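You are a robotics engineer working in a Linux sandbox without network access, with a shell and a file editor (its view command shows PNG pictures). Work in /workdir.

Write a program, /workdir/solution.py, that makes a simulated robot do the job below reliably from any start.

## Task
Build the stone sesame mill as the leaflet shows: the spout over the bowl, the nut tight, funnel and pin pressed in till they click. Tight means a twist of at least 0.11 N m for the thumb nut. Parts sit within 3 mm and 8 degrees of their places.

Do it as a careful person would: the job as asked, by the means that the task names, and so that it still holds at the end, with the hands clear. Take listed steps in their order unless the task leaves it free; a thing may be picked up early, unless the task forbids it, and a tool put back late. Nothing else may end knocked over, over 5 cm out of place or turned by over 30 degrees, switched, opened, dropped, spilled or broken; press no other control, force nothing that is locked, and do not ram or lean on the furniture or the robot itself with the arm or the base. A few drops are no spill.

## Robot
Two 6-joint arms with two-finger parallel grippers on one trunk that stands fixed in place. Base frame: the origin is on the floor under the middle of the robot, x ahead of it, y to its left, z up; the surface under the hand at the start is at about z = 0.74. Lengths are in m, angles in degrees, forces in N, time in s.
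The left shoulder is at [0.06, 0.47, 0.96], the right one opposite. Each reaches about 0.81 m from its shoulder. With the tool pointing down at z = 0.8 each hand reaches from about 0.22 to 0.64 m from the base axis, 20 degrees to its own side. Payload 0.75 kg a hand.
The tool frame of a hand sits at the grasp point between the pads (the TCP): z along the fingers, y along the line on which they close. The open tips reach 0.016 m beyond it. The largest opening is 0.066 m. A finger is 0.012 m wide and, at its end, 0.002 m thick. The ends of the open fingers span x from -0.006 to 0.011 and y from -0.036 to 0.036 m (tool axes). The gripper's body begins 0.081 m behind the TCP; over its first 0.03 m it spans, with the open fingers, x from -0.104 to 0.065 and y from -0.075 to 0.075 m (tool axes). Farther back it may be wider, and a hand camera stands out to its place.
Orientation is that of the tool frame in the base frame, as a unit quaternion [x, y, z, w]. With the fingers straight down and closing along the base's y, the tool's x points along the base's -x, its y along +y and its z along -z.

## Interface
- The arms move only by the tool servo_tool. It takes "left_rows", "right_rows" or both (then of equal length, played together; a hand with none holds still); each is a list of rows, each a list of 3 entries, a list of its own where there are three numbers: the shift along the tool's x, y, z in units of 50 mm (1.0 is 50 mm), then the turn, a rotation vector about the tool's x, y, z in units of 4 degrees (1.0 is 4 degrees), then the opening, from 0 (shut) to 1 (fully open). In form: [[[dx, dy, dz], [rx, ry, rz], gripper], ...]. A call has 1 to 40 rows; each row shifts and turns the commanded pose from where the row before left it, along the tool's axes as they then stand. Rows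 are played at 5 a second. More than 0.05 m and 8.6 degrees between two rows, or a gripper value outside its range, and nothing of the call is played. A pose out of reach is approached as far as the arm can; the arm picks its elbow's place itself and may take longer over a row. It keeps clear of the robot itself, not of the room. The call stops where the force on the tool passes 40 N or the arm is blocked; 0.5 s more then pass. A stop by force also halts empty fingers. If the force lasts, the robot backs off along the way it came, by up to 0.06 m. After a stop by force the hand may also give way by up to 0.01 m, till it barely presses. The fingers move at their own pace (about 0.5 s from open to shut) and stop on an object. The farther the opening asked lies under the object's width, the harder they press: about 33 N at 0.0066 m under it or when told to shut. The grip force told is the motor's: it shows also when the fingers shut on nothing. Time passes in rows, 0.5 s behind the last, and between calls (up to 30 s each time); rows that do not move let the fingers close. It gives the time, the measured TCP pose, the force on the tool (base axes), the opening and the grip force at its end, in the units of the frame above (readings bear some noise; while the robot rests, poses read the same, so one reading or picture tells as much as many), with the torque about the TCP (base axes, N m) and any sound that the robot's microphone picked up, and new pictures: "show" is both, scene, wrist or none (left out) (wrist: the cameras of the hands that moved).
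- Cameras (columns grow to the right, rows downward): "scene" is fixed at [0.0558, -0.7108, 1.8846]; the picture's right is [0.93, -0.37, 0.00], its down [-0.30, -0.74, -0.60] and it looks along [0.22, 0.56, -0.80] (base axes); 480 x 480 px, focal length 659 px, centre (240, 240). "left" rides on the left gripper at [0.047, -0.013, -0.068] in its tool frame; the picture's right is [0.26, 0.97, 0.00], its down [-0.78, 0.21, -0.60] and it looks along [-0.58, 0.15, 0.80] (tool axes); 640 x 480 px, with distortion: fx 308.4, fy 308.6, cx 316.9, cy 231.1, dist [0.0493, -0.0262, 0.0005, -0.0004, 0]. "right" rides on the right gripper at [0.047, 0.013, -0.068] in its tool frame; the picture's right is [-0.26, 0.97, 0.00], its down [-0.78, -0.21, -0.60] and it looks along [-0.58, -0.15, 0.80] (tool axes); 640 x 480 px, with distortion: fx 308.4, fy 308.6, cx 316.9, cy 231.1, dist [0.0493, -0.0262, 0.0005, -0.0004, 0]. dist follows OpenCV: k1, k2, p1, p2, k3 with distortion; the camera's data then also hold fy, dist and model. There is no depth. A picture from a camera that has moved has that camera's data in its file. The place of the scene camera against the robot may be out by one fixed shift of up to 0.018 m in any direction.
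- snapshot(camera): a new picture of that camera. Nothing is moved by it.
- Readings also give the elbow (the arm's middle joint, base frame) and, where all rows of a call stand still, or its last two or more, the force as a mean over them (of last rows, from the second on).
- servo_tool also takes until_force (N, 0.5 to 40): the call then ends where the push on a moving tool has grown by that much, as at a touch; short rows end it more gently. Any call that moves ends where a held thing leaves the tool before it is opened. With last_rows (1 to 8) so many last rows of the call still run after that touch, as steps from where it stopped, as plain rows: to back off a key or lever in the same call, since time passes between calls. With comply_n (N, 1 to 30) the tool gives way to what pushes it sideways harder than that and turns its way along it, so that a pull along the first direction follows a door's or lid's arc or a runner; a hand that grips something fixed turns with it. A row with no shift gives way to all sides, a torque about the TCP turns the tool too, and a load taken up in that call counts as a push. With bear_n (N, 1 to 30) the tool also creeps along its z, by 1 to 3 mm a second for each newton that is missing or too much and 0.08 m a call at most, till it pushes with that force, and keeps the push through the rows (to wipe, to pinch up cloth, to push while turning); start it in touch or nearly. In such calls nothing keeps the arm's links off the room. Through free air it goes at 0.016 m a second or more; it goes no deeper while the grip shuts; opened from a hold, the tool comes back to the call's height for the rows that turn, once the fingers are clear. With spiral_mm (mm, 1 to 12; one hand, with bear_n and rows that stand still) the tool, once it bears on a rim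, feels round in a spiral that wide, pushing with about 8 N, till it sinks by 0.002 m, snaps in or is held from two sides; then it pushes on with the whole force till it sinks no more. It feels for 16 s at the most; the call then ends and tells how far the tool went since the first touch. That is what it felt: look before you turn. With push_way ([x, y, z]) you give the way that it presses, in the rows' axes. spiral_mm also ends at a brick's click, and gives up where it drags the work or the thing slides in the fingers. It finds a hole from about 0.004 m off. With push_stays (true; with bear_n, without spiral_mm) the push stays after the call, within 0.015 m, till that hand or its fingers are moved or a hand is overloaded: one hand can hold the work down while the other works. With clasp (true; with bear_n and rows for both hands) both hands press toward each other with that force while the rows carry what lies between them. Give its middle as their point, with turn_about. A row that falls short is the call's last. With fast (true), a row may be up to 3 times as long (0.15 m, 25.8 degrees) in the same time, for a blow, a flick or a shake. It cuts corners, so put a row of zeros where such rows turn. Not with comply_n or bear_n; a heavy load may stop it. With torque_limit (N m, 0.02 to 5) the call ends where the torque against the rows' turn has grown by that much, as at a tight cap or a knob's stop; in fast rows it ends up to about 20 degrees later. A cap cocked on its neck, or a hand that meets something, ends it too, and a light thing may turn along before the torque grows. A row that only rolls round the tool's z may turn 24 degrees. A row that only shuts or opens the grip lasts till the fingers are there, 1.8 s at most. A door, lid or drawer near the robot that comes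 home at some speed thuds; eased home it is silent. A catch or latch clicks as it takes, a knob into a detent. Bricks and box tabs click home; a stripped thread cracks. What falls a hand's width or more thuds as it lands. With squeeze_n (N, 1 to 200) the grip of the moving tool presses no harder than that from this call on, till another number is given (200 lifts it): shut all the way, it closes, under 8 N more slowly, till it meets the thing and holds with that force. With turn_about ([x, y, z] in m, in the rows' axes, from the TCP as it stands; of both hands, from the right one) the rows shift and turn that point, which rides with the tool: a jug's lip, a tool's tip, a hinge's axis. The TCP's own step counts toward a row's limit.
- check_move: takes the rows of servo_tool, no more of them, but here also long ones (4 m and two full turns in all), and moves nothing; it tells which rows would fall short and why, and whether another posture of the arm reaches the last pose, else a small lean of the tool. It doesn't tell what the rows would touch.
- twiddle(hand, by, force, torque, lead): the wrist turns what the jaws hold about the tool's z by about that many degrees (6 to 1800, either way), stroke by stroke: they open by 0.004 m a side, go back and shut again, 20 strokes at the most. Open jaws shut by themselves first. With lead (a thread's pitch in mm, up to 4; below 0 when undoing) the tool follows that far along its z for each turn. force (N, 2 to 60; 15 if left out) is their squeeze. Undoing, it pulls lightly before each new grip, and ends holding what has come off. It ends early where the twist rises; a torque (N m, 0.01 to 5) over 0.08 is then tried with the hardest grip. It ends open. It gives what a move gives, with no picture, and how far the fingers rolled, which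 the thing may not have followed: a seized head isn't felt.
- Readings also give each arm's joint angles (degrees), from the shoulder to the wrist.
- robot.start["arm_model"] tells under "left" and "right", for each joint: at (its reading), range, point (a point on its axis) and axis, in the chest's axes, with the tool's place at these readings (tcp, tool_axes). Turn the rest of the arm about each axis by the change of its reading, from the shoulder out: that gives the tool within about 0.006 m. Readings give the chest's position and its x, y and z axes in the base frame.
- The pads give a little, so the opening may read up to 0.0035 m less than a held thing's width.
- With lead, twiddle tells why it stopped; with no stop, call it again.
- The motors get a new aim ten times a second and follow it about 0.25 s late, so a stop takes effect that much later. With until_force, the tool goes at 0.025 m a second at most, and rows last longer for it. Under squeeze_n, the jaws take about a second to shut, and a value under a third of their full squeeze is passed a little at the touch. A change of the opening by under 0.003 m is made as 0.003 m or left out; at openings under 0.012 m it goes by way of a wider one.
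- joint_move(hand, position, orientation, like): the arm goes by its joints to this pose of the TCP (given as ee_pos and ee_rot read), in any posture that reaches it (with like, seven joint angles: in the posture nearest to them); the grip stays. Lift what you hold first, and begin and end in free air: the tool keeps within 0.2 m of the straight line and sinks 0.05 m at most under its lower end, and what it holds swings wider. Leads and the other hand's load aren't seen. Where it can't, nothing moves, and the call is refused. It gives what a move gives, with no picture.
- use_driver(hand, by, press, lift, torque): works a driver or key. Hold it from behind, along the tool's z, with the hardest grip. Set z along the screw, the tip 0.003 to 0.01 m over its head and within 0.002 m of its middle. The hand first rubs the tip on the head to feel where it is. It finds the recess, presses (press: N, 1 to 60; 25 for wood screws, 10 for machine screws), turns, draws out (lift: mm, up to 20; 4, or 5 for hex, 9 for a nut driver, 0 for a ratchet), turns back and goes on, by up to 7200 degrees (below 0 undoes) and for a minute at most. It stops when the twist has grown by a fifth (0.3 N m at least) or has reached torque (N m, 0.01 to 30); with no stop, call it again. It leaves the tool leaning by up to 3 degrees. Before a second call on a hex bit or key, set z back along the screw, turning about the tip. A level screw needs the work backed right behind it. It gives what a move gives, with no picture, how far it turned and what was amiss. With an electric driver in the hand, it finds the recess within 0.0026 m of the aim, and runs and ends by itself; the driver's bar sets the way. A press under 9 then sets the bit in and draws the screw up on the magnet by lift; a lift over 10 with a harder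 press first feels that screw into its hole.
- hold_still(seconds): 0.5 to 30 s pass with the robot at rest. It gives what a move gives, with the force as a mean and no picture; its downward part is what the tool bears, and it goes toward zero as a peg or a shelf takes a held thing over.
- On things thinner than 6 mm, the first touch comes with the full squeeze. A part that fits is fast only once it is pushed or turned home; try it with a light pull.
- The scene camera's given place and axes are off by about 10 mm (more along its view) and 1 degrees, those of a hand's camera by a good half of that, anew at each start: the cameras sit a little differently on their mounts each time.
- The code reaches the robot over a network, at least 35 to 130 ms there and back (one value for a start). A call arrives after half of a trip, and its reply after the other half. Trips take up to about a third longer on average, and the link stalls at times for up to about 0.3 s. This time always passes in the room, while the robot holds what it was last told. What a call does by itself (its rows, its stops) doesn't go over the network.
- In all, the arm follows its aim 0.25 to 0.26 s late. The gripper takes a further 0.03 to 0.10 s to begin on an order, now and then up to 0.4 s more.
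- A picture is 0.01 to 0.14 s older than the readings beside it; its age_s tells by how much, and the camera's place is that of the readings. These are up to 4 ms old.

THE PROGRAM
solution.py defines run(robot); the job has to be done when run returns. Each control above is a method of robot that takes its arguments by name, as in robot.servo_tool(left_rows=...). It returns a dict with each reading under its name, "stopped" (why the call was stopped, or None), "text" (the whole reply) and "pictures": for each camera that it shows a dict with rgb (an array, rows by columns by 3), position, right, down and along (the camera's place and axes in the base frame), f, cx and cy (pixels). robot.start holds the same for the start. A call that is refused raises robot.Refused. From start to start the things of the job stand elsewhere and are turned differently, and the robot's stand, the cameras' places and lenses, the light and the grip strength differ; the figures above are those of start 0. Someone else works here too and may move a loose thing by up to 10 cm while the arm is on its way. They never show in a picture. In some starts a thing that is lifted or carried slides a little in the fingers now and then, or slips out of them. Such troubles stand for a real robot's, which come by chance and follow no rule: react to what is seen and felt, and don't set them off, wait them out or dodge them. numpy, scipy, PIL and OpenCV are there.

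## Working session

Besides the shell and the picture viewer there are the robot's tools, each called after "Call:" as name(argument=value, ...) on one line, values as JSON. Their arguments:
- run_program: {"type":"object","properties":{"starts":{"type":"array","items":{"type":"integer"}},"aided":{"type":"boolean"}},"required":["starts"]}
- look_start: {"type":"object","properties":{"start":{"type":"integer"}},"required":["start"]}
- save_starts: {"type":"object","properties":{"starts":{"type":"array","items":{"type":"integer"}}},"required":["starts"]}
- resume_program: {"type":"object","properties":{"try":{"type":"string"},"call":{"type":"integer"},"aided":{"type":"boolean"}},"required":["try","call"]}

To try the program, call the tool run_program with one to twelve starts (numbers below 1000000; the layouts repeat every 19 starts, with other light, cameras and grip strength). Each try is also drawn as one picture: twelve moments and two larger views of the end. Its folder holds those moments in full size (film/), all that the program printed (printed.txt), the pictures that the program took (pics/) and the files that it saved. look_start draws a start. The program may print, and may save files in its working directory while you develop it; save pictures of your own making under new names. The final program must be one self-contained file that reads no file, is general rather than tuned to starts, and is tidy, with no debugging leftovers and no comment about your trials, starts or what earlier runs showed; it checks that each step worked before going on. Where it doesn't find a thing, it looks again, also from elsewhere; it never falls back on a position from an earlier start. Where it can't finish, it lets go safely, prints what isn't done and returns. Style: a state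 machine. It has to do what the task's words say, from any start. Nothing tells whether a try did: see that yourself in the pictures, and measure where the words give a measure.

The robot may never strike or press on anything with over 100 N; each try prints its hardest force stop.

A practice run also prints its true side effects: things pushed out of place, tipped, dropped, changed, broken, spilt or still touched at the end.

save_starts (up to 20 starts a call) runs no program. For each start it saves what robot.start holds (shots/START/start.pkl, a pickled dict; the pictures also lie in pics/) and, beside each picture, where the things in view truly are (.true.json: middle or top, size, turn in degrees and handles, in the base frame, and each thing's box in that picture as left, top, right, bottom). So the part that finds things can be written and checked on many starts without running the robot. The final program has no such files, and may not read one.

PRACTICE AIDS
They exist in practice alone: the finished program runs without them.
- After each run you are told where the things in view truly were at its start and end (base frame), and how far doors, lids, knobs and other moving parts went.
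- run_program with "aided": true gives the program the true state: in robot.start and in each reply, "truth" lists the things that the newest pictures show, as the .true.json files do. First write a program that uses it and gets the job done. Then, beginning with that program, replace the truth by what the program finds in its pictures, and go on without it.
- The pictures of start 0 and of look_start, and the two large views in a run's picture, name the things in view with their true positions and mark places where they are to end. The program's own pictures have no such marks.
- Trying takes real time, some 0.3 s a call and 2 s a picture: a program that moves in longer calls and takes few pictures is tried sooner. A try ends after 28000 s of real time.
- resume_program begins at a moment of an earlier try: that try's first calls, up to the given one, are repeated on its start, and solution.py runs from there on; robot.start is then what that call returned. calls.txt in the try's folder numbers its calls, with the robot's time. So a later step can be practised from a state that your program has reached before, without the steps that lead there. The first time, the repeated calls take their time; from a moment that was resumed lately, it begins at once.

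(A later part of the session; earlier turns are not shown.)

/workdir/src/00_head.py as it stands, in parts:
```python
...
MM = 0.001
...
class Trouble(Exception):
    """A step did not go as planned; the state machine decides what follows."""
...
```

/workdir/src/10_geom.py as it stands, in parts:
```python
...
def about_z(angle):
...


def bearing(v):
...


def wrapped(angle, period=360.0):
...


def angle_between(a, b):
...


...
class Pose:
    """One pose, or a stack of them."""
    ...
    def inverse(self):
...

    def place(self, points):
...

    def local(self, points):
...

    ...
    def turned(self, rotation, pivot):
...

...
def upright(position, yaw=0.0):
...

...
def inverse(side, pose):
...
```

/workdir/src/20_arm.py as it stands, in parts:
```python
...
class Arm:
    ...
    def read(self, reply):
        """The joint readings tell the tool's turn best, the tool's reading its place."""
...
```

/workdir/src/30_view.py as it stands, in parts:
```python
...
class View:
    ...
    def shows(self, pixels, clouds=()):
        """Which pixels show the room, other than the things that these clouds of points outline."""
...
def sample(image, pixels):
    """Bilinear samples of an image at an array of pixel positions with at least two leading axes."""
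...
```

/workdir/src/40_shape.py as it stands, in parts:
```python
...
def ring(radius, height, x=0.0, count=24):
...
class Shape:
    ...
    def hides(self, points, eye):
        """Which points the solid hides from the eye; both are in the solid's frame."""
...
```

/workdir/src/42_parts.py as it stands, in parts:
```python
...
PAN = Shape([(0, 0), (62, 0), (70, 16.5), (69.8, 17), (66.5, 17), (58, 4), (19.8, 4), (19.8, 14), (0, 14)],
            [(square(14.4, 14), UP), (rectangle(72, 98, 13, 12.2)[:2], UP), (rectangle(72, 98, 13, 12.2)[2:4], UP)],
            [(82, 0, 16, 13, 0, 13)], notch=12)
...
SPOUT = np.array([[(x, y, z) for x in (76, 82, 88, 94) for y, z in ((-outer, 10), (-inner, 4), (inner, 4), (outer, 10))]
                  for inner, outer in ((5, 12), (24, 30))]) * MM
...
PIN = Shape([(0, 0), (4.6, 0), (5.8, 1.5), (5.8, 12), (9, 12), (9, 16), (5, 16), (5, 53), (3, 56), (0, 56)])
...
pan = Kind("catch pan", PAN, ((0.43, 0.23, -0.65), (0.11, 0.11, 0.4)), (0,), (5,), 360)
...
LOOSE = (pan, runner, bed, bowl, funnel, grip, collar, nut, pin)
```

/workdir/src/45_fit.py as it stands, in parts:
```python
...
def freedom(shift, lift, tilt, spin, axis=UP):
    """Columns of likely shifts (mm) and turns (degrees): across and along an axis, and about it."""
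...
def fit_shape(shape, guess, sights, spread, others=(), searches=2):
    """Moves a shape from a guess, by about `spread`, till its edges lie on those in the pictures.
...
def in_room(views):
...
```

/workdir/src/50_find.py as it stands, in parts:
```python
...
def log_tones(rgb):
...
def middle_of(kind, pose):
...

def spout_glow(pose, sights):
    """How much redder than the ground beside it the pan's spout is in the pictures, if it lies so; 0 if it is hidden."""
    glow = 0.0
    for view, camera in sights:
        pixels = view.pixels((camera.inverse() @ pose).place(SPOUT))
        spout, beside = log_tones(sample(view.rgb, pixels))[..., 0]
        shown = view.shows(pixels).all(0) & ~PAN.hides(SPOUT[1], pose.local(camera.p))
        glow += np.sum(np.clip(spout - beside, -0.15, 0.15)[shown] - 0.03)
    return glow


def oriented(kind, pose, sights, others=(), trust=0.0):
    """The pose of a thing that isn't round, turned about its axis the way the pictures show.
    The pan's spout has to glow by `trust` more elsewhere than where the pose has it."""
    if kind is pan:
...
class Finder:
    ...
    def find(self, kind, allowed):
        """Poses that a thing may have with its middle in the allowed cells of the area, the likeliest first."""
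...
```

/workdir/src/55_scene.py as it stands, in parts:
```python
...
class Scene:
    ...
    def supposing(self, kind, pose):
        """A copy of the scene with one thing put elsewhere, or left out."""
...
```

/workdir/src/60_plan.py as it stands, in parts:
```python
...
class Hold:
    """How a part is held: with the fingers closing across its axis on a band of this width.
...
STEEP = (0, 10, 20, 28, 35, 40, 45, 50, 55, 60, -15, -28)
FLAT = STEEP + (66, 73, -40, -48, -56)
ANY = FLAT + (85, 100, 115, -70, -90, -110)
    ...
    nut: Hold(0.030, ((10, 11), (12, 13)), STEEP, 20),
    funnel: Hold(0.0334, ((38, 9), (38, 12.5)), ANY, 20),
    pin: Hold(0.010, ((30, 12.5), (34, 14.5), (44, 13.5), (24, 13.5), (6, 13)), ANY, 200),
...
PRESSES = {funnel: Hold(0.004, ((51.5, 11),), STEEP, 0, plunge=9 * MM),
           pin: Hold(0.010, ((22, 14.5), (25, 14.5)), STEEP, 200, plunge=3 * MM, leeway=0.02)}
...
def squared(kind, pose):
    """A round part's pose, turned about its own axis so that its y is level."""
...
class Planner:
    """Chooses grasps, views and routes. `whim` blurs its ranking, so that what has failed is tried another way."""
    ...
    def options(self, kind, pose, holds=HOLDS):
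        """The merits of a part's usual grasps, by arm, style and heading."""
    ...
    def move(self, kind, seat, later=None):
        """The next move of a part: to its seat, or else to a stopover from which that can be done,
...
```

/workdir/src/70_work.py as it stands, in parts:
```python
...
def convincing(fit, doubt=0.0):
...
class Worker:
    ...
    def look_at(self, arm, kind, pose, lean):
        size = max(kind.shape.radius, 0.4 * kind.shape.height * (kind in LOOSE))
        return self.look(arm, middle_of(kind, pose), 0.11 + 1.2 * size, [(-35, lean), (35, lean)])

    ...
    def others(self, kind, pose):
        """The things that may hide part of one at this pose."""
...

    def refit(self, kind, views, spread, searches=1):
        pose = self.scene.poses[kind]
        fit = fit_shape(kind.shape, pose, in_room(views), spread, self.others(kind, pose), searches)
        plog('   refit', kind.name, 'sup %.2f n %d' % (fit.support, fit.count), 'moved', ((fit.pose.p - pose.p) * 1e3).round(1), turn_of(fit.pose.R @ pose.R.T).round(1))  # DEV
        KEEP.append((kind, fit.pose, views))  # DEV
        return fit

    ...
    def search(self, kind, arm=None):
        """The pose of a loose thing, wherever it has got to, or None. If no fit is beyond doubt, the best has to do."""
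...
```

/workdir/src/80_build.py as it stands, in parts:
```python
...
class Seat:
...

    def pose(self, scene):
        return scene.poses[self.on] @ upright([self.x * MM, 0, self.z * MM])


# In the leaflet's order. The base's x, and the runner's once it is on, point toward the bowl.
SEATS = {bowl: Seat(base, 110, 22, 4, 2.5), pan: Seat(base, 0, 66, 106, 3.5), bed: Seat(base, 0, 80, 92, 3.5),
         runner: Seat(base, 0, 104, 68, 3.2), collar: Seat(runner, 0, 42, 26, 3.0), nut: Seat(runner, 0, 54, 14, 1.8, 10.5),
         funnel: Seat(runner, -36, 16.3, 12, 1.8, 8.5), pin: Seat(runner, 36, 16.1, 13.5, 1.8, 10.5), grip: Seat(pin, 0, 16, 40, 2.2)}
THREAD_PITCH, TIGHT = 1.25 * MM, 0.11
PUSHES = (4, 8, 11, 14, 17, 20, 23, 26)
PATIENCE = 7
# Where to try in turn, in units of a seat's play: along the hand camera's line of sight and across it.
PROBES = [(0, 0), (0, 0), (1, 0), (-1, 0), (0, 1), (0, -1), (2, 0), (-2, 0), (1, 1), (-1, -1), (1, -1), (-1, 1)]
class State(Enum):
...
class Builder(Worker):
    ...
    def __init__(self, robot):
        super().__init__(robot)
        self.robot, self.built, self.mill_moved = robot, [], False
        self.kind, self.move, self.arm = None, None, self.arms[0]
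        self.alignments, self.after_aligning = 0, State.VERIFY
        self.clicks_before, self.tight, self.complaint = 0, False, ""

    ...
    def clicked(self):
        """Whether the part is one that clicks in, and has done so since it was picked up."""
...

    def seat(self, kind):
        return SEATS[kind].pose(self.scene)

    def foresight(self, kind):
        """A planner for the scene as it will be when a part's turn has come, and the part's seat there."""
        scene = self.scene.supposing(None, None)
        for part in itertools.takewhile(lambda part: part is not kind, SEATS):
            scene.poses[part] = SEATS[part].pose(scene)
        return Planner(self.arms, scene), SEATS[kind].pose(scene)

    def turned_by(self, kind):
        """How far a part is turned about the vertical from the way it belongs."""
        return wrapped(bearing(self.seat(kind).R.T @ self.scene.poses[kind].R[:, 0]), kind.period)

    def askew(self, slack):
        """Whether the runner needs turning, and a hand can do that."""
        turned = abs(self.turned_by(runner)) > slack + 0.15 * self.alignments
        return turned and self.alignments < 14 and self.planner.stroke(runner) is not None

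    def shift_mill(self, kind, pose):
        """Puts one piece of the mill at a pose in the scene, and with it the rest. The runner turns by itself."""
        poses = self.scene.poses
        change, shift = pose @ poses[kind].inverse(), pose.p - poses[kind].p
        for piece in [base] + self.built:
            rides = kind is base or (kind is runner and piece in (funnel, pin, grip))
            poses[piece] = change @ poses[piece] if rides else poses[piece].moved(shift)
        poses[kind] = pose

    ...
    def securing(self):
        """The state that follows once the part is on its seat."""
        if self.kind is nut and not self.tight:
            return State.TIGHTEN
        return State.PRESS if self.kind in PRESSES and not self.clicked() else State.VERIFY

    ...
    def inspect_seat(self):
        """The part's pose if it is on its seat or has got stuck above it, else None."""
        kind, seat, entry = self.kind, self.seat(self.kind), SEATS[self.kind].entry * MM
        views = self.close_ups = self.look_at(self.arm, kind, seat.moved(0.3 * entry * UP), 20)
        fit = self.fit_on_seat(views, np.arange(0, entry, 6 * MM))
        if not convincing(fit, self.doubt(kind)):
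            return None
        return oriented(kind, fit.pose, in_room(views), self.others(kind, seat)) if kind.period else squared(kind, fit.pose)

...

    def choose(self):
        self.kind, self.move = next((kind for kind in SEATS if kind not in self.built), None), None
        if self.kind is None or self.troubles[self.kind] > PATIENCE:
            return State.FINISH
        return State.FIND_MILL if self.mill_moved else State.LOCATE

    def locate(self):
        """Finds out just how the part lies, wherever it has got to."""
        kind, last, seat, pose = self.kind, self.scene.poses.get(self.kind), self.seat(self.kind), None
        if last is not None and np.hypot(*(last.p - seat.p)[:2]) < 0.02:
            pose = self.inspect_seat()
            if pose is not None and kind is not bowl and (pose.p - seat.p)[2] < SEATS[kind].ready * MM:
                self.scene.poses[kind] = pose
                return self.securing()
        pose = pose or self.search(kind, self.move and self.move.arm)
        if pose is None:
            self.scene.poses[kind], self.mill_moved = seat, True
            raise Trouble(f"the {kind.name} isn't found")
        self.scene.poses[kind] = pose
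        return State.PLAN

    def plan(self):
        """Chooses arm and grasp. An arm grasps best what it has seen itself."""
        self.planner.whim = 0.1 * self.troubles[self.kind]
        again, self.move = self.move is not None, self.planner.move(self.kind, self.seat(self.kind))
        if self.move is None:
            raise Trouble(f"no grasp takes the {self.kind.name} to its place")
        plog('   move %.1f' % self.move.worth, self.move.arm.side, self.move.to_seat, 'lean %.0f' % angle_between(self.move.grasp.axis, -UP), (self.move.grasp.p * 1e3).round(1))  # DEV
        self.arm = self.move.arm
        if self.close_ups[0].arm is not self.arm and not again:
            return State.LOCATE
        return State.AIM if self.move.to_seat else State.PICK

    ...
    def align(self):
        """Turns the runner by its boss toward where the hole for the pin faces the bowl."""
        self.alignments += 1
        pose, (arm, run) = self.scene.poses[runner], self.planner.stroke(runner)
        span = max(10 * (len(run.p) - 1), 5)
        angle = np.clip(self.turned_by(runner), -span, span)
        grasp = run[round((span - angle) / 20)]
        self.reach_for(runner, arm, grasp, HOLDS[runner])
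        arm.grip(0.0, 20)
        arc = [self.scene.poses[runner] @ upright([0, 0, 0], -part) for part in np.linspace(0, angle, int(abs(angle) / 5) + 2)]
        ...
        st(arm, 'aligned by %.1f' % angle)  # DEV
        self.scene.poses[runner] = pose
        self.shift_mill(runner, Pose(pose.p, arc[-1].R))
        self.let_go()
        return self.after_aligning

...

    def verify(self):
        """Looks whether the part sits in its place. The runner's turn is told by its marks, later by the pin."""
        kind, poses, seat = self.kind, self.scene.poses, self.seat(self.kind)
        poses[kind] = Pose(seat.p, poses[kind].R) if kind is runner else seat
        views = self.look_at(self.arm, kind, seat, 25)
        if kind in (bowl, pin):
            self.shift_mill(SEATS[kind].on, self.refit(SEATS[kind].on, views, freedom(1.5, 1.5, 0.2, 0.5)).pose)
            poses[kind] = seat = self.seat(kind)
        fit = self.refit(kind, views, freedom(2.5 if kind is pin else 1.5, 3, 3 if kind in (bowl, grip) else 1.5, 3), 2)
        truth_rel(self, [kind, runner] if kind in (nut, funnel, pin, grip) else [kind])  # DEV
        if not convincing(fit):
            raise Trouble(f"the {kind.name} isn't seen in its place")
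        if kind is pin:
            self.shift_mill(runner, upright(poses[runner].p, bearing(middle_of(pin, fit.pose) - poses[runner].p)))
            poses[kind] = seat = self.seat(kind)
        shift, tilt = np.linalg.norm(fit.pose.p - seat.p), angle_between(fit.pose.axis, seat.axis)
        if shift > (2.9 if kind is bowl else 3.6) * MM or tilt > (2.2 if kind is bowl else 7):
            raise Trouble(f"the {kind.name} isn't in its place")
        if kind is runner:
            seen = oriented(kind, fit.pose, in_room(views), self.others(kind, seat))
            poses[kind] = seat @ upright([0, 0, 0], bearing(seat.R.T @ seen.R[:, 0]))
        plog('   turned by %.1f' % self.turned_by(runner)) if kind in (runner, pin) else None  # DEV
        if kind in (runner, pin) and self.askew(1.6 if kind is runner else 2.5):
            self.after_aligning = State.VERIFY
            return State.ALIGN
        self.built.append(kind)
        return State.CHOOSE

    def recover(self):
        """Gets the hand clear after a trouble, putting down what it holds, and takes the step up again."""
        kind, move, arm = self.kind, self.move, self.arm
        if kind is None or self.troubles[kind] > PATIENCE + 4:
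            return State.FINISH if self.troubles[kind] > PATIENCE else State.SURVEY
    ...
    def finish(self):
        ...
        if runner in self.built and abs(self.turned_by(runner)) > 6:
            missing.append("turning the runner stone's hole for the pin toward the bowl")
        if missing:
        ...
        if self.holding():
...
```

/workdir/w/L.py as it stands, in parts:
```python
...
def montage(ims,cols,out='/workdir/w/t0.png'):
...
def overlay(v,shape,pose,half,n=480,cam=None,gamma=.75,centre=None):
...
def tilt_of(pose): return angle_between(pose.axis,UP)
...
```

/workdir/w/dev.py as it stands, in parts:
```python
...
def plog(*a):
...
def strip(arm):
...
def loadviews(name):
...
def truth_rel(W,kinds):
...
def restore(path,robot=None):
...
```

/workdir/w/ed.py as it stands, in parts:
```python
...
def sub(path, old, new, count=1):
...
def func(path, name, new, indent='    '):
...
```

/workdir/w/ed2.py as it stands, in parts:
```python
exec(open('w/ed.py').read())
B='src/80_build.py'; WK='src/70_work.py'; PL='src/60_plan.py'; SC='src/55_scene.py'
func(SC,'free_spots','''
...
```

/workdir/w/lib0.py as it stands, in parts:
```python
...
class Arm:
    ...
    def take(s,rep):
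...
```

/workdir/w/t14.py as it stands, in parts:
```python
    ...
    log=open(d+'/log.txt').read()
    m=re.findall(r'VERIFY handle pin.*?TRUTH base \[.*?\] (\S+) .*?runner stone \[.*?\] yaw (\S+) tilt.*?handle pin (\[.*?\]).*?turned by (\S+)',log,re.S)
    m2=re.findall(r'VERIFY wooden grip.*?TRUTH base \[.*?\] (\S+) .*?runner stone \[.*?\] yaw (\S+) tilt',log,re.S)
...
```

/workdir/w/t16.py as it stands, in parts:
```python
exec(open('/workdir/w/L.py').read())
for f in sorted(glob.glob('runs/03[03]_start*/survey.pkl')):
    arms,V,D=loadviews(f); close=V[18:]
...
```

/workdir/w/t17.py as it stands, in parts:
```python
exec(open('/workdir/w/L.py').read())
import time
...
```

```bash
cd /workdir; cat > w/ed3.py <<'E'
exec(open('w/ed.py').read())
B='src/80_build.py'; WK='src/70_work.py'; PL='src/60_plan.py'; SC='src/55_scene.py'
sub(B,'''
    def pose(self, scene):
        return scene.poses[self.on] @ upright([self.x * MM, 0, self.z * MM])
''','')
func(B,'seat','''
def seat(self, kind):
    seat = SEATS[kind]
    carrier = self.scene.poses[seat.on] if seat.on in [base] + self.built else self.seat(seat.on)
    return carrier @ upright([seat.x * MM, 0, seat.z * MM])
''')
func(B,'foresight','''
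def foresight(self, kind):
    """A planner for the scene as it will be when a part's turn has come."""
    scene = self.scene
    for part in itertools.takewhile(lambda part: part is not kind, SEATS):
        scene = scene.supposing(part, self.seat(part))
    return Planner(self.arms, scene)

def gets_shut_in(self, kind):
    """Whether the growing mill would keep the hands from a part that they can still take."""
    if kind not in self.scene.poses or self.troubles[kind] > PATIENCE / 2:
        return False
    now, later = (planner.options(kind, self.scene.poses[kind]).max() for planner in (self.planner, self.foresight(kind)))
    return later < min(now - 0.3, 2.0) and now > 0
''')
func(B,'choose','''
def choose(self):
    """Goes by the leaflet's order, but first takes out of the way what would get shut in."""
    self.shut_in = [kind for kind in self.shut_in if self.gets_shut_in(kind)]
    self.kind, self.move = next((kind for kind in self.shut_in + list(SEATS) if kind not in self.built), None), None
    if self.kind is None or self.troubles[self.kind] > PATIENCE:
        return State.FINISH
    return State.FIND_MILL if self.mill_moved else State.LOCATE
''')
sub(B,'self.robot, self.built, self.mill_moved = robot, [], False','self.robot, self.built, self.shut_in, self.mill_moved = robot, [], list(SEATS), False')
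func(B,'locate','''
def locate(self):
    """Finds out just how the part lies, wherever it has got to."""
    kind, last, seat, pose = self.kind, self.scene.poses.get(self.kind), self.seat(self.kind), None
    if last is None or np.hypot(*(last.p - seat.p)[:2]) < 0.02:
        pose = self.inspect_seat()
    on_seat, pose = pose is not None, pose or self.search(kind, self.move and self.move.arm)
    if pose is None:
        self.mill_moved = True
        raise Trouble(f"the {kind.name} isn't found")
    self.scene.poses[kind] = pose
    down = on_seat and ((pose.p - seat.p)[2] < SEATS[kind].ready * MM or self.clicked())
    return self.securing() if down and kind is not bowl and not self.spout_astray() else State.PLAN
''')
sub(B,'''    def askew(self, slack):''','''    def spout_astray(self):
        return self.kind is pan and abs(self.turned_by(pan)) > 45

    def askew(self, slack):''')
sub(B,'''        again, self.move = self.move is not None, self.planner.move(self.kind, self.seat(self.kind))
''','''        later = self.foresight(self.kind) if self.kind in self.shut_in else None
        again, self.move = self.move is not None, self.planner.move(self.kind, self.seat(self.kind), later)
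''')
sub(B,'''        return oriented(kind, fit.pose, in_room(views), self.others(kind, seat)) if kind.period else squared(kind, fit.pose)''',
'''        return oriented(kind, fit.pose, in_room(views), self.others(kind, seat), 1.0) if kind.period else squared(kind, fit.pose)''')
sub(B,"return State.PRESS if self.kind in PRESSES and not self.clicked() else State.VERIFY","return State.PRESS if self.kind in PRESSES and not self.clicked() else State.VERIFY")
sub(PL,'FLAT = STEEP + (66, 73, -40, -48, -56)','FLAT = STEEP + (66, 73, -36, -41, -48, -56)')
sub(PL,'funnel: Hold(0.0334, ((38, 9), (38, 12.5)), ANY, 20)','funnel: Hold(0.0334, ((38, 9), (38, 12.5), (41, 12.5)), ANY, 20)')
E
python w/ed3.py
cat > w/t18.py <<'E'
exec(open('/workdir/w/L.py').read())
for r in sys.argv[1:]:
    arms,V,D=loadviews(f'runs/{r}/v.pkl')
    cks=sorted(glob.glob(f'runs/{r}/ck/*_CHOOSE_handle.pkl'),key=lambda s:int(s.split('/')[-1].split('_')[0]))
    if not cks: continue
    W,_=restore(cks[-1])
    if pin not in W.built: continue
    tr=[l for l in open(f'runs/{r}/log.txt') if 'TRUTH base' in l and 'runner stone' in l][-1]
    print(r,tr[tr.find('runner stone'):][:60].strip())
    for kind in (pin,grip):
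        ks=[k for k in D['keep'] if k[0]==kind.name and len(k[2])==2 and np.linalg.norm(k[1][0]-W.seat(kind).p)<.012]
        if not ks: continue
        views=[V[i] for i in ks[-1][2]]; R=W.scene.poses[runner]; b=W.scene.poses[base]; out=[]
        for a in (-8,0,8):
            g=(upright(R.p,bearing(b.R[:,0])+a)@R.inverse())@W.seat(kind)
            f=fit_shape(kind.shape,g,in_room(views),freedom(2,3,1.5,3),[o for o in W.others(kind,g) if o[0] is not PIN],2)
            out.append('%.2f:%.1f r%.1f t%.1f'%(f.support,wrapped(bearing(middle_of(kind,f.pose)-R.p)-bearing(b.R[:,0])),1e3*np.hypot(*(middle_of(kind,f.pose)-R.p)[:2]),tilt_of(f.pose)))
        print('    ',kind.name,out)
E
OMP_NUM_THREADS=1 python w/t18.py 033_start59 033_start57 033_start62 030_start{38,39,40,41,42,44,45,46,47,48,49}
```

```text
033_start59 runner stone [  1.  -0. 125.] yaw -8 tilt 0 | brass collar [
     handle pin ['0.67:-8.7 r35.9 t0.2', '0.67:-8.7 r35.9 t0.2', '0.34:9.8 r31.9 t0.5']
     wooden grip ['0.51:-8.3 r34.9 t1.7', '0.50:-8.1 r34.9 t1.4', '0.21:8.3 r33.0 t1.9']
033_start57 runner stone [  1.   1. 125.] yaw -1 tilt 0 | brass collar [
     handle pin ['0.40:-0.2 r36.0 t0.6', '0.39:-0.2 r36.0 t0.6', '0.40:-0.2 r36.0 t0.6']
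     wooden grip ['0.52:-1.0 r35.6 t0.6', '0.55:-1.0 r35.6 t0.6', '0.55:-1.0 r35.6 t0.6']
033_start62 runner stone [  0.  -1. 125.] yaw 1 tilt 0 | brass collar [
     handle pin ['0.53:0.1 r35.8 t1.1', '0.52:0.1 r35.8 t1.0', '0.41:0.2 r35.8 t1.2']
     wooden grip ['0.54:0.1 r36.1 t1.1', '0.58:0.3 r36.2 t1.2', '0.58:0.3 r36.2 t1.0']
030_start38 runner stone [  1.  -1. 125.] yaw -4 tilt 0 | brass collar [
     handle pin ['0.47:-4.8 r36.7 t2.2', '0.48:-4.7 r36.7 t2.3', '0.17:4.2 r36.8 t1.4']
     wooden grip ['0.58:-7.5 r36.5 t2.5', '0.58:-7.4 r36.5 t2.4', '0.25:0.0 r35.8 t1.2']
030_start39 runner stone [ -0.   0. 125.] yaw -2 tilt 0 | brass collar [
     handle pin ['0.53:-3.3 r37.2 t4.0', '0.54:-3.3 r37.1 t4.0', '0.31:3.7 r35.7 t2.2']
     wooden grip ['0.60:-1.8 r36.5 t2.4', '0.56:-1.7 r36.5 t2.6', '0.60:-1.7 r36.4 t2.4']
030_start40 runner stone [  1.  -0. 125.] yaw -1 tilt 0 | brass collar [
     handle pin ['0.27:-6.4 r37.8 t0.3', '0.66:0.1 r35.9 t1.1', '0.66:0.1 r35.9 t1.2']
     wooden grip ['0.63:-0.8 r36.4 t1.2', '0.68:-0.7 r36.4 t1.2', '0.66:-0.7 r36.4 t1.2']
030_start41 runner stone [  0.   1. 125.] yaw 1 tilt 0 | brass collar [
     handle pin ['0.30:-2.9 r38.9 t3.5', '0.28:-2.9 r38.9 t3.5', '0.36:2.8 r36.6 t2.5']
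     wooden grip ['0.56:-2.3 r38.0 t4.6', '0.57:-2.3 r38.0 t4.4', '0.59:-2.3 r37.9 t4.5']
030_start42 runner stone [ -0.  -1. 125.] yaw 1 tilt 0 | brass collar [
     handle pin ['0.66:-0.1 r36.4 t0.3', '0.66:-0.1 r36.4 t0.3', '0.67:-0.1 r36.4 t0.3']
     wooden grip ['0.54:1.9 r33.4 t2.9', '0.54:1.9 r33.3 t2.8', '0.56:2.0 r33.4 t3.0']
030_start44 runner stone [ -0.   1. 125.] yaw 3 tilt 0 | brass collar [
     handle pin ['0.20:-6.3 r36.9 t0.5', '0.57:2.4 r35.7 t0.5', '0.53:2.5 r35.7 t0.6']
     wooden grip ['0.58:3.0 r35.5 t0.3', '0.61:3.0 r35.5 t0.3', '0.60:3.0 r35.5 t0.2']
030_start45 runner stone [ -1.  -0. 125.] yaw 0 tilt 0 | brass collar [
     handle pin ['0.32:-5.9 r37.6 t0.9', '0.62:0.6 r36.3 t0.1', '0.65:0.6 r36.3 t0.1']
     wooden grip ['0.65:1.9 r35.9 t0.6', '0.64:1.8 r35.9 t0.4', '0.66:1.8 r35.9 t0.5']
030_start46 runner stone [  0.   0. 125.] yaw 1 tilt 0 | brass collar [
     handle pin ['0.58:0.4 r36.2 t0.9', '0.58:0.4 r36.2 t0.9', '0.57:0.4 r36.2 t0.9']
     wooden grip ['0.62:-0.7 r35.5 t0.9', '0.62:-0.8 r35.5 t0.7', '0.60:-0.7 r35.5 t0.9']
030_start47 runner stone [ -0.   0. 125.] yaw -1 tilt 0 | brass collar [
     handle pin ['0.61:0.0 r35.9 t0.6', '0.58:0.1 r35.8 t0.6', '0.61:0.1 r35.8 t0.6']
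     wooden grip ['0.65:0.7 r35.0 t0.6', '0.63:0.7 r35.0 t0.5', '0.62:0.7 r35.0 t0.6']
030_start48 runner stone [ -0.  -0. 125.] yaw -1 tilt 0 | brass collar [
     handle pin ['0.46:-2.6 r35.8 t0.2', '0.45:-2.5 r35.9 t0.3', '0.15:8.5 r36.2 t0.6']
     wooden grip ['0.57:-3.3 r35.8 t1.2', '0.58:-3.3 r35.8 t1.1', '0.60:-3.2 r35.8 t1.5']
030_start49 runner stone [ -0.   1. 125.] yaw 1 tilt 0 | brass collar [
     handle pin ['0.26:-3.9 r36.0 t0.4', '0.44:3.0 r37.4 t4.8', '0.28:5.8 r38.2 t2.4']
     wooden grip ['0.54:4.1 r36.5 t4.0', '0.54:4.2 r36.5 t3.9', '0.52:4.1 r36.5 t4.0']
```

```bash
cd /workdir; cat > w/ed4.py <<'E'
exec(open('w/ed.py').read())
B='src/80_build.py'; WK='src/70_work.py'; PL='src/60_plan.py'; SC='src/55_scene.py'
sub(WK,'''    def refit(self, kind, views, spread, searches=1):
        pose = self.scene.poses[kind]
''','''    def refit(self, kind, views, spread, searches=1, guess=None):
        pose = guess or self.scene.poses[kind]
''')
sub(B,'''THREAD_PITCH, TIGHT =''','''RIDERS = (funnel, pin, grip)
# By how much the runner may seem to be turned, when that is told by each of these parts.
SLACK = {runner: 1.6, pin: 2.5, grip: 4.5}
THREAD_PITCH, TIGHT =''')
sub(B,"piece in (funnel, pin, grip))","piece in RIDERS)")
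func(B,'verify','''
def verify(self):
    """Looks whether the part sits in its place. The runner's turn is told by its marks, later by the parts that ride on it."""
    kind, poses, seat = self.kind, self.scene.poses, self.seat(self.kind)
    poses[kind] = Pose(seat.p, poses[kind].R) if kind is runner else seat
    views = self.look_at(self.arm, kind, seat, 25)
    if kind in (bowl, pin):
        self.shift_mill(SEATS[kind].on, self.refit(SEATS[kind].on, views, freedom(1.5, 1.5, 0.2, 0.5)).pose)
        poses[kind] = seat = self.seat(kind)
    spread = freedom(2 if kind is pin else 1.5, 3, 3 if kind in (bowl, grip) else 1.5, 3)
    guesses = [seat.turned(about_z(angle), poses[runner].p) for angle in (-7, 7) if kind in RIDERS]
    fit = max((self.refit(kind, views, spread, 2, guess) for guess in [poses[kind]] + guesses), key=lambda fit: fit.support)
    truth_rel(self, [kind, runner] if kind in (nut, funnel, pin, grip) else [kind])  # DEV
    if not convincing(fit):
        raise Trouble(f"the {kind.name} isn't seen in its place")
    if kind in RIDERS:
        angle = bearing(middle_of(kind, fit.pose) - poses[runner].p) - bearing(seat.p - poses[runner].p)
        self.shift_mill(runner, poses[runner] @ upright([0, 0, 0], angle))
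        poses[kind] = seat = self.seat(kind)
    if kind in (pan, runner):
        seen = oriented(kind, fit.pose, in_room(views), self.others(kind, seat), SPOUT_TRUST)
        poses[kind] = seat @ upright([0, 0, 0], bearing(seat.R.T @ seen.R[:, 0]))
    shift, tilt = np.linalg.norm(fit.pose.p - seat.p), angle_between(fit.pose.axis, seat.axis)
    if shift > (2.9 if kind is bowl else 3.6) * MM or tilt > (2.2 if kind is bowl else 7) or self.spout_astray():
        raise Trouble(f"the {kind.name} isn't in its place")
    plog('   turned by %.1f' % self.turned_by(pan if kind is pan else runner)) if kind in (pan, runner) + RIDERS else None  # DEV
    if kind in SLACK and self.askew(SLACK[kind]):
        self.after_aligning = State.VERIFY
        return State.ALIGN
    self.built.append(kind)
    return State.CHOOSE
''')
sub(B,"self.others(kind, seat), 1.0) if kind.period","self.others(kind, seat), SPOUT_TRUST) if kind.period")
sub(B,"PATIENCE = 7\n","PATIENCE, SPOUT_TRUST = 7, 1.0\n")
sub(B,'''        self.shift_mill(runner, Pose(pose.p, arc[-1].R))
''','''        self.shift_mill(runner, Pose(pose.p, arc[-1].R))
''')
E
python w/ed4.py; grep -n "class Pose" -A12 src/10_geom.py | head -20
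cat > w/t19.py <<'E'
exec(open('/workdir/w/L.py').read())
# pan orientation: on the table and on the mill
for r in sorted(glob.glob('runs/03[03]_start*')):
    try: arms,V,D=loadviews(r+'/v.pkl')
    except Exception as e: continue
    ks=[k for k in D['keep'] if k[0]==pan.name and len(k[2])==2]
    log=open(r+'/log.txt').read().split('\n')
    ty=[l.split()[-1] for l in log if 'inspect catch pan' in l]; tv=[l[l.find('| catch pan'):] for l in log if 'TRUTH' in l and '| catch pan' in l][:1]
    out=[]
    for k in ks[:1]+ks[-1:]:
        pose=Pose(*k[1]); views=in_room([V[i] for i in k[2]]); on=pose.p[2]>.79
        res=[]
        for a in ((0,90) if on else (37,)):
            o=oriented(pan,pose@upright([0,0,0],a),views,(),1.0 if on else 0)
            res.append(round(wrapped(bearing(o.R[:,0])-bearing(pose.R[:,0]))))
        out.append(('mill' if on else 'table %.0f'%bearing(pose.R[:,0]),res))
    print(r[5:],out,ty[:1],tv and tv[0][:45])
E
OMP_NUM_THREADS=1 python w/t19.py
```

```text
54:class Pose:
55-    """One pose, or a stack of them."""
56-    p: np.ndarray
57-    R: np.ndarray
58-
59-    def __matmul__(self, other):
60-        return Pose(self.p + (self.R @ other.p[..., None])[..., 0], self.R @ other.R)
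61-
62-    def __getitem__(self, index):
63-        return Pose(self.p[index], self.R[index])
64-
65-    @property
66-    def axis(self):
030_start38 [('table -83', [0]), ('mill', [3, 3])] ['-83.0'] | catch pan [14.  0. 74.] yaw 1 tilt 0
030_start39 [('table 107', [0]), ('mill', [0, 75])] ['107.0'] | catch pan [14. -0. 74.] yaw 0 tilt 0
030_start40 [('table -90', [0]), ('mill', [0, 0])] ['-91.0'] | catch pan [14. -1. 74.] yaw -1 tilt 0
030_start41 [('table -93', [2]), ('mill', [0, 0])] ['-91.0'] | catch pan [14.  1. 74.] yaw 1 tilt 0
030_start42 [('table -9', [0]), ('mill', [0, 0])] ['-8.0'] | catch pan [15. -0. 74.] yaw 1 tilt 0
030_start43 [('table -76', [0]), ('mill', [0, 0])] ['-77.0'] | catch pan [14.  0. 74.] yaw 1 tilt 0
030_start44 [('table 173', [173]), ('mill', [0, 0])] ['174.0'] | catch pan [13.  1. 74.] yaw -1 tilt 0
030_start45 [('table -88', [0]), ('mill', [0, 0])] ['-88.0'] | catch pan [14. -1. 74.] yaw 1 tilt 0
030_start46 [('table -82', [0]), ('mill', [0, 0])] ['-82.0'] | catch pan [14.  0. 74.] yaw 0 tilt 0
030_start47 [('table -92', [0]), ('mill', [-1, 86])] ['-93.0'] | catch pan [14.  1. 74.] yaw -1 tilt 0
030_start48 [('table -81', [0]), ('mill', [0, 0])] ['-82.0'] | catch pan [15. -1. 74.] yaw -1 tilt 0
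030_start49 [('table 105', [0]), ('mill', [2, 75])] ['104.0'] | catch pan [14.  1. 74.] yaw 1 tilt 0
033_start50 [('table -99', [0]), ('mill', [1, 1])] ['-100.0'] | catch pan [13. -1. 74.] yaw 0 tilt 0
033_start51 [('table -95', [0]), ('mill', [0, 87])] ['-95.0'] | catch pan [14.  0. 74.] yaw 0 tilt 0
033_start52 [] [] | catch pan [ -14. -316.   16.] yaw 85 tilt 0
033_start53 [('table -167', [-92]), ('mill', [-88, -88])] ['102.0'] | catch pan [ -0. -14.  74.] yaw -90 tilt 0
033_start54 [('table -93', [0]), ('mill', [0, 0])] ['-94.0'] | catch pan [14.  1. 74.] yaw 0 tilt 0
033_start55 [('table -92', [0]), ('mill', [0, 0])] ['-93.0'] | catch pan [14. -0. 74.] yaw -1 tilt 0
033_start56 [] [] | catch pan [-289. -141.   16.] yaw -2 tilt 0
033_start57 [('table -83', [0]), ('mill', [0, 0])] ['-83.0'] | catch pan [15. -0. 74.] yaw 0 tilt 0
033_start58 [('table 107', [0]), ('mill', [0, 0])] ['107.0'] | catch pan [14. -0. 74.] yaw 1 tilt 0
033_start59 [('table -92', [2]), ('mill', [0, 0])] ['-91.0'] | catch pan [14. -1. 74.] yaw -2 tilt 0
033_start60 [('table -90', [0]), ('mill', [2, 2])] ['-91.0'] | catch pan [14.  1. 74.] yaw 1 tilt 0
033_start62 [('table -76', [0]), ('mill', [0, 0])] ['-77.0'] | catch pan [14. -0. 74.] yaw 0 tilt 0
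```

```bash
cd /workdir; cat > w/t20.py <<'E'
exec(open('/workdir/w/L.py').read())
arms,V,D=loadviews('runs/030_start44/v.pkl')
ks=[k for k in D['keep'] if k[0]==pan.name]
ims=[]
for k in ks[:6]:
    pose=Pose(*k[1]); vs=[V[i] for i in k[2]]
    print(len(vs),pose.p.round(3),round(bearing(pose.R[:,0])),[round(spout_glow(pose@upright([0,0,0],a),in_room(vs)),1) for a in range(0,360,20)])
k=ks[0]; pose=Pose(*k[1]); vs=[V[i] for i in k[2]]
montage([overlay(v,PAN,pose,.13) for v in vs]+[v.rgb for v in vs],2)
E
OMP_NUM_THREADS=1 python w/t20.py | sed 's/np.float[0-9]*//g'; grep -n "pan" runs/030_start44/log.txt | head -12 | cut -c1-250
```

```text
2 [0.445 0.385 0.751] 173 [(1.4), (-0.8), (-0.3), (-0.0), (-0.3), (-0.2), (-0.1), (0.3), (-0.1), (-0.2), (1.0), (-1.7), (-0.2), (-0.6), (-0.5), (-0.6), (-0.6), (-1.1)]
1 [0.444 0.385 0.751] 174 [(0.8), (-0.4), (0.0), (0.0), (0.0), (0.0), (0.0), (0.0), (0.0), (0.0), (0.0), (-0.0), (0.1), (0.0), (0.2), (0.3), (0.4), (0.1)]
3 [0.445 0.385 0.751] 174 [(2.3), (-1.1), (-0.2), (0.0), (-0.3), (-0.1), (-0.2), (0.1), (0.0), (-0.3), (1.1), (-1.6), (0.1), (-0.4), (-0.2), (-0.2), (-0.2), (-0.9)]
4 [0.444 0.385 0.752] 173 [(2.3), (-1.0), (-0.2), (-0.0), (-0.3), (-0.2), (-0.2), (0.1), (-0.2), (-0.3), (1.1), (-1.9), (-0.1), (-0.6), (-0.1), (0.0), (-0.1), (-1.0)]
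1 [0.444 0.387 0.785] 173 [(0.0), (-0.2), (0.0), (0.0), (0.0), (0.0), (0.0), (0.0), (0.0), (0.0), (0.0), (0.0), (0.0), (0.0), (0.1), (0.1), (0.1), (0.1)]
1 [ 0.473 -0.01   0.936] -16 [(0.0), (-0.1), (0.0), (0.0), (0.0), (0.0), (0.0), (0.0), (0.0), (0.0), (-0.1), (0.0), (0.0), (0.0), (0.0), (0.0), (0.2), (0.1)]
5:   find catch pan [([0.445, 0.385, 0.759], 0.824, 0.54, 0.493)] [0.43, 0.387, 0.756]
48:LOCATE catch pan n 100 t 330
49:   inspect catch pan left sup 0.56 moved [-0.2  0.4  0.8] tilt 0 yaw 173.5  hover -0.1 [0.4445 0.3851 0.7598] [0.43, 0.387, 0.756] 174.0
50:PLAN catch pan n 105 t 340
52:AIM catch pan n 105 t 340
54:PICK catch pan n 109 t 348
56:   refit catch pan sup 0.50 n 116 moved [-0.3  0.2 -0.4] [-0.3 -0.6  0.2]
57:   refit catch pan sup 0.49 n 522 moved [ 0.1 -0.  -0.2] [-0.2 -0.3  0.3]
62:   refit catch pan sup 0.48 n 614 moved [-0.  -0.   0.2] [-0.2 -0.3 -0. ]
65:CARRY catch pan n 122 t 367
69:ENTER catch pan n 126 t 381
77:LOWER catch pan n 135 t 393
```

View /workdir/w/t0.png

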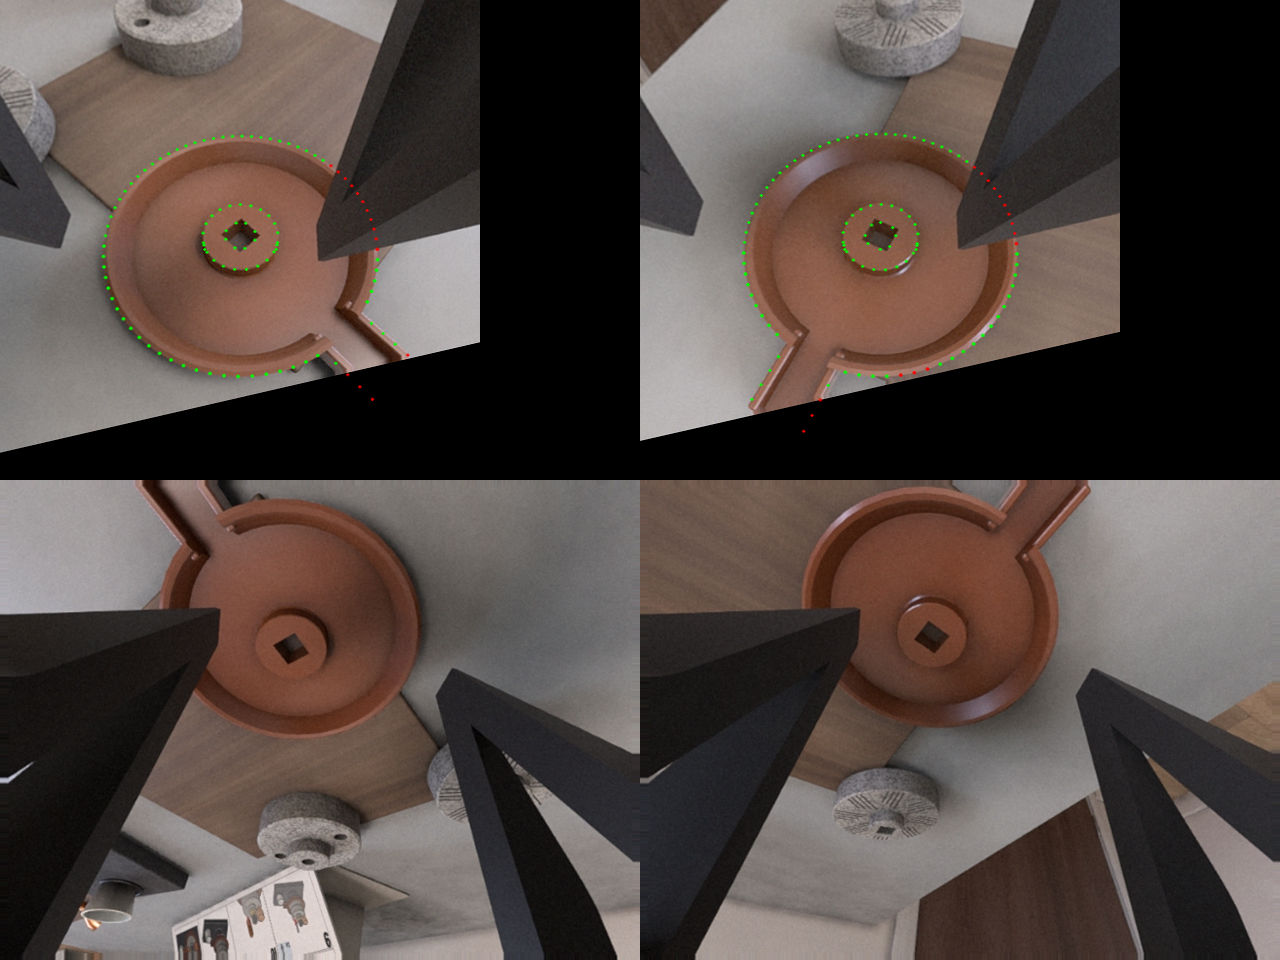

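```bash
cd /workdir; grep -n "extent" src/40_shape.py; cat > w/ed5.py <<'E'
exec(open('w/ed.py').read())
func('src/50_find.py','spout_glow','''
def spout_glow(pose, sights):
    """How well the pictures show the pan's spout if it lies so: redder than the ground beside it and about as red
    as the pan's floor. It is 0 where the spout would be hidden."""
    glow = 0.0
    for view, camera in sights:
        seen = camera.inverse() @ pose
        pixels = view.pixels(seen.place(SPOUT))
        spout, beside = log_tones(sample(view.rgb, pixels))[..., 0]
        floor = np.median(log_tones(sample(view.rgb, view.pixels(seen.place(ring(45, 4)[None] * MM))))[..., 0])
        shown = view.shows(pixels).all(0) & ~PAN.hides(SPOUT[1], pose.local(camera.p))
        glow += np.sum(np.clip(spout - np.maximum(beside, floor - 0.25), -0.15, 0.15)[shown] - 0.03)
    return glow
''',indent='')
sub('src/70_work.py',"size = max(kind.shape.radius, 0.4 * kind.shape.height * (kind in LOOSE))","size = max(kind.shape.extent, 0.4 * kind.shape.height) if kind in LOOSE else kind.shape.radius")
E
python w/ed5.py; cat > w/t21.py <<'E'
exec(open('/workdir/w/L.py').read())
for r in sorted(glob.glob('runs/03[03]_start*')+glob.glob('runs/029_start*')):
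    try: arms,V,D=loadviews(r+'/v.pkl')
    except Exception as e: continue
    ks=[k for k in D['keep'] if k[0]==pan.name and len(k[2])==2]; out=[]
    for k in ks[:1]+ks[-1:]:
        pose=Pose(*k[1]); views=in_room([V[i] for i in k[2]])
        g=np.array([spout_glow(pose@upright([0,0,0],a),views) for a in range(0,360,5)])
        out.append('%s true %.1f (±5: %.1f) false %.1f'%('mill' if pose.p[2]>.79 else 'table',g[0],min(g[1],g[-1]),g[6:-5].max()))
    print(r[5:],out)
E
OMP_NUM_THREADS=1 python w/t21.py
```

```text
35:        self.extent = max([self.radius] + [np.hypot(abs(x) + a, abs(y) + b) + r for x, y, a, b, r, _ in self.blocks])
029_start19 ['table true 2.0 (±5: 1.4) false 0.1', 'mill true 3.6 (±5: 0.6) false 0.8']
029_start21 ['table true 2.7 (±5: -0.2) false 0.2', 'mill true 0.6 (±5: -0.1) false 0.9']
029_start23 ['table true 3.2 (±5: 1.1) false -0.1', 'mill true 0.0 (±5: -0.9) false 0.3']
029_start25 ['table true 1.4 (±5: -0.2) false 0.1', 'mill true 1.0 (±5: -0.2) false 0.8']
029_start28 ['table true 2.5 (±5: 1.7) false 0.1', 'table true -0.9 (±5: -1.5) false 0.8']
029_start29 []
029_start32 ['table true 2.0 (±5: 0.9) false 0.1', 'mill true 0.5 (±5: 0.1) false 0.6']
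029_start33 ['table true 2.7 (±5: -0.1) false 0.1', 'mill true 2.1 (±5: 0.7) false 0.0']
029_start34 ['table true 2.0 (±5: 0.7) false 0.0', 'mill true 0.1 (±5: -0.7) false 0.4']
029_start35 ['table true 1.8 (±5: 0.3) false 0.2', 'mill true -1.2 (±5: -1.6) false 0.4']
029_start36 ['table true 1.8 (±5: 1.0) false 0.1', 'mill true 1.3 (±5: 0.3) false 0.4']
029_start37 ['table true 2.5 (±5: 0.7) false -0.1', 'mill true -0.5 (±5: -1.3) false -0.5']
030_start38 ['table true 2.5 (±5: 0.8) false 0.0', 'mill true 1.4 (±5: -0.5) false 0.4']
030_start39 ['table true 2.6 (±5: 1.8) false 0.1', 'mill true 0.7 (±5: -1.4) false -0.2']
030_start40 ['table true 2.6 (±5: 1.2) false 0.2', 'mill true -0.0 (±5: -1.2) false 0.9']
030_start41 ['table true 1.8 (±5: -0.5) false 0.1', 'mill true -0.2 (±5: -1.0) false 0.7']
030_start42 ['table true 2.4 (±5: 1.1) false -0.2', 'mill true 1.3 (±5: -0.3) false 0.4']
030_start43 ['table true 2.3 (±5: 1.0) false 0.3', 'mill true 2.3 (±5: 1.1) false -0.3']
030_start44 ['table true 1.1 (±5: -0.6) false 0.2', 'mill true 1.3 (±5: -0.8) false 0.7']
030_start45 ['table true 1.9 (±5: 0.8) false 0.1', 'mill true 0.6 (±5: -0.1) false 0.5']
030_start46 ['table true 2.2 (±5: 0.9) false 0.4', 'mill true 1.9 (±5: 0.5) false 0.5']
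030_start47 ['table true 2.3 (±5: 0.9) false -0.1', 'mill true -1.2 (±5: -0.9) false 0.0']
030_start48 ['table true 2.2 (±5: 1.0) false 0.2', 'mill true 1.4 (±5: 0.8) false 0.4']
030_start49 ['table true 2.3 (±5: 1.3) false 0.1', 'mill true 1.1 (±5: 0.5) false 1.1']
033_start50 ['table true 1.8 (±5: 0.7) false 0.2', 'mill true 0.5 (±5: 0.0) false 0.3']
033_start51 ['table true 2.2 (±5: 1.1) false 0.2', 'mill true 0.1 (±5: -0.9) false -0.0']
033_start52 []
033_start53 ['table true 0.0 (±5: -1.1) false 1.9', 'mill true -1.0 (±5: -1.1) false 1.1']
033_start54 ['table true 1.9 (±5: 0.9) false 0.3', 'mill true 0.1 (±5: -1.4) false 0.3']
033_start55 ['table true 2.4 (±5: 1.4) false 0.0', 'mill true 3.2 (±5: 1.3) false 0.2']
033_start56 []
033_start57 ['table true 2.5 (±5: 1.2) false -0.0', 'mill true 2.5 (±5: 0.6) false 0.7']
033_start58 ['table true 2.1 (±5: 1.1) false 0.2', 'mill true 0.2 (±5: -0.7) false 0.4']
033_start59 ['table true 2.7 (±5: -0.2) false 0.3', 'mill true 0.3 (±5: -0.4) false 1.0']
033_start60 ['table true 1.9 (±5: 1.2) false -0.1', 'mill true -1.1 (±5: -1.2) false 0.4']
033_start62 ['table true 2.2 (±5: 1.0) false 0.1', 'mill true 1.3 (±5: 0.3) false -0.4']
```

```bash
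cd /workdir; cat > w/t22.py <<'E'
exec(open('/workdir/w/L.py').read())
ims=[]
for r in ('033_start60','030_start47','029_start35','033_start53'):
    arms,V,D=loadviews('runs/'+r+'/v.pkl')
    k=[k for k in D['keep'] if k[0]==pan.name and len(k[2])==2][-1]; pose=Pose(*k[1])
    for i in k[2]:
        v=V[i]; im=v.rgb.copy(); px=v.pixels((v.camera.inverse()@pose).place(SPOUT))
        for n,c in enumerate(((0,255,0),(0,0,255))):
            for p in px[n]: cv2.circle(im,(int(p[0]),int(p[1])),2,c,-1)
        ims.append(cv2.resize(im,(480,360),interpolation=cv2.INTER_AREA))
montage(ims,4)
E
OMP_NUM_THREADS=1 python w/t22.py
```

```text
(no output)
```

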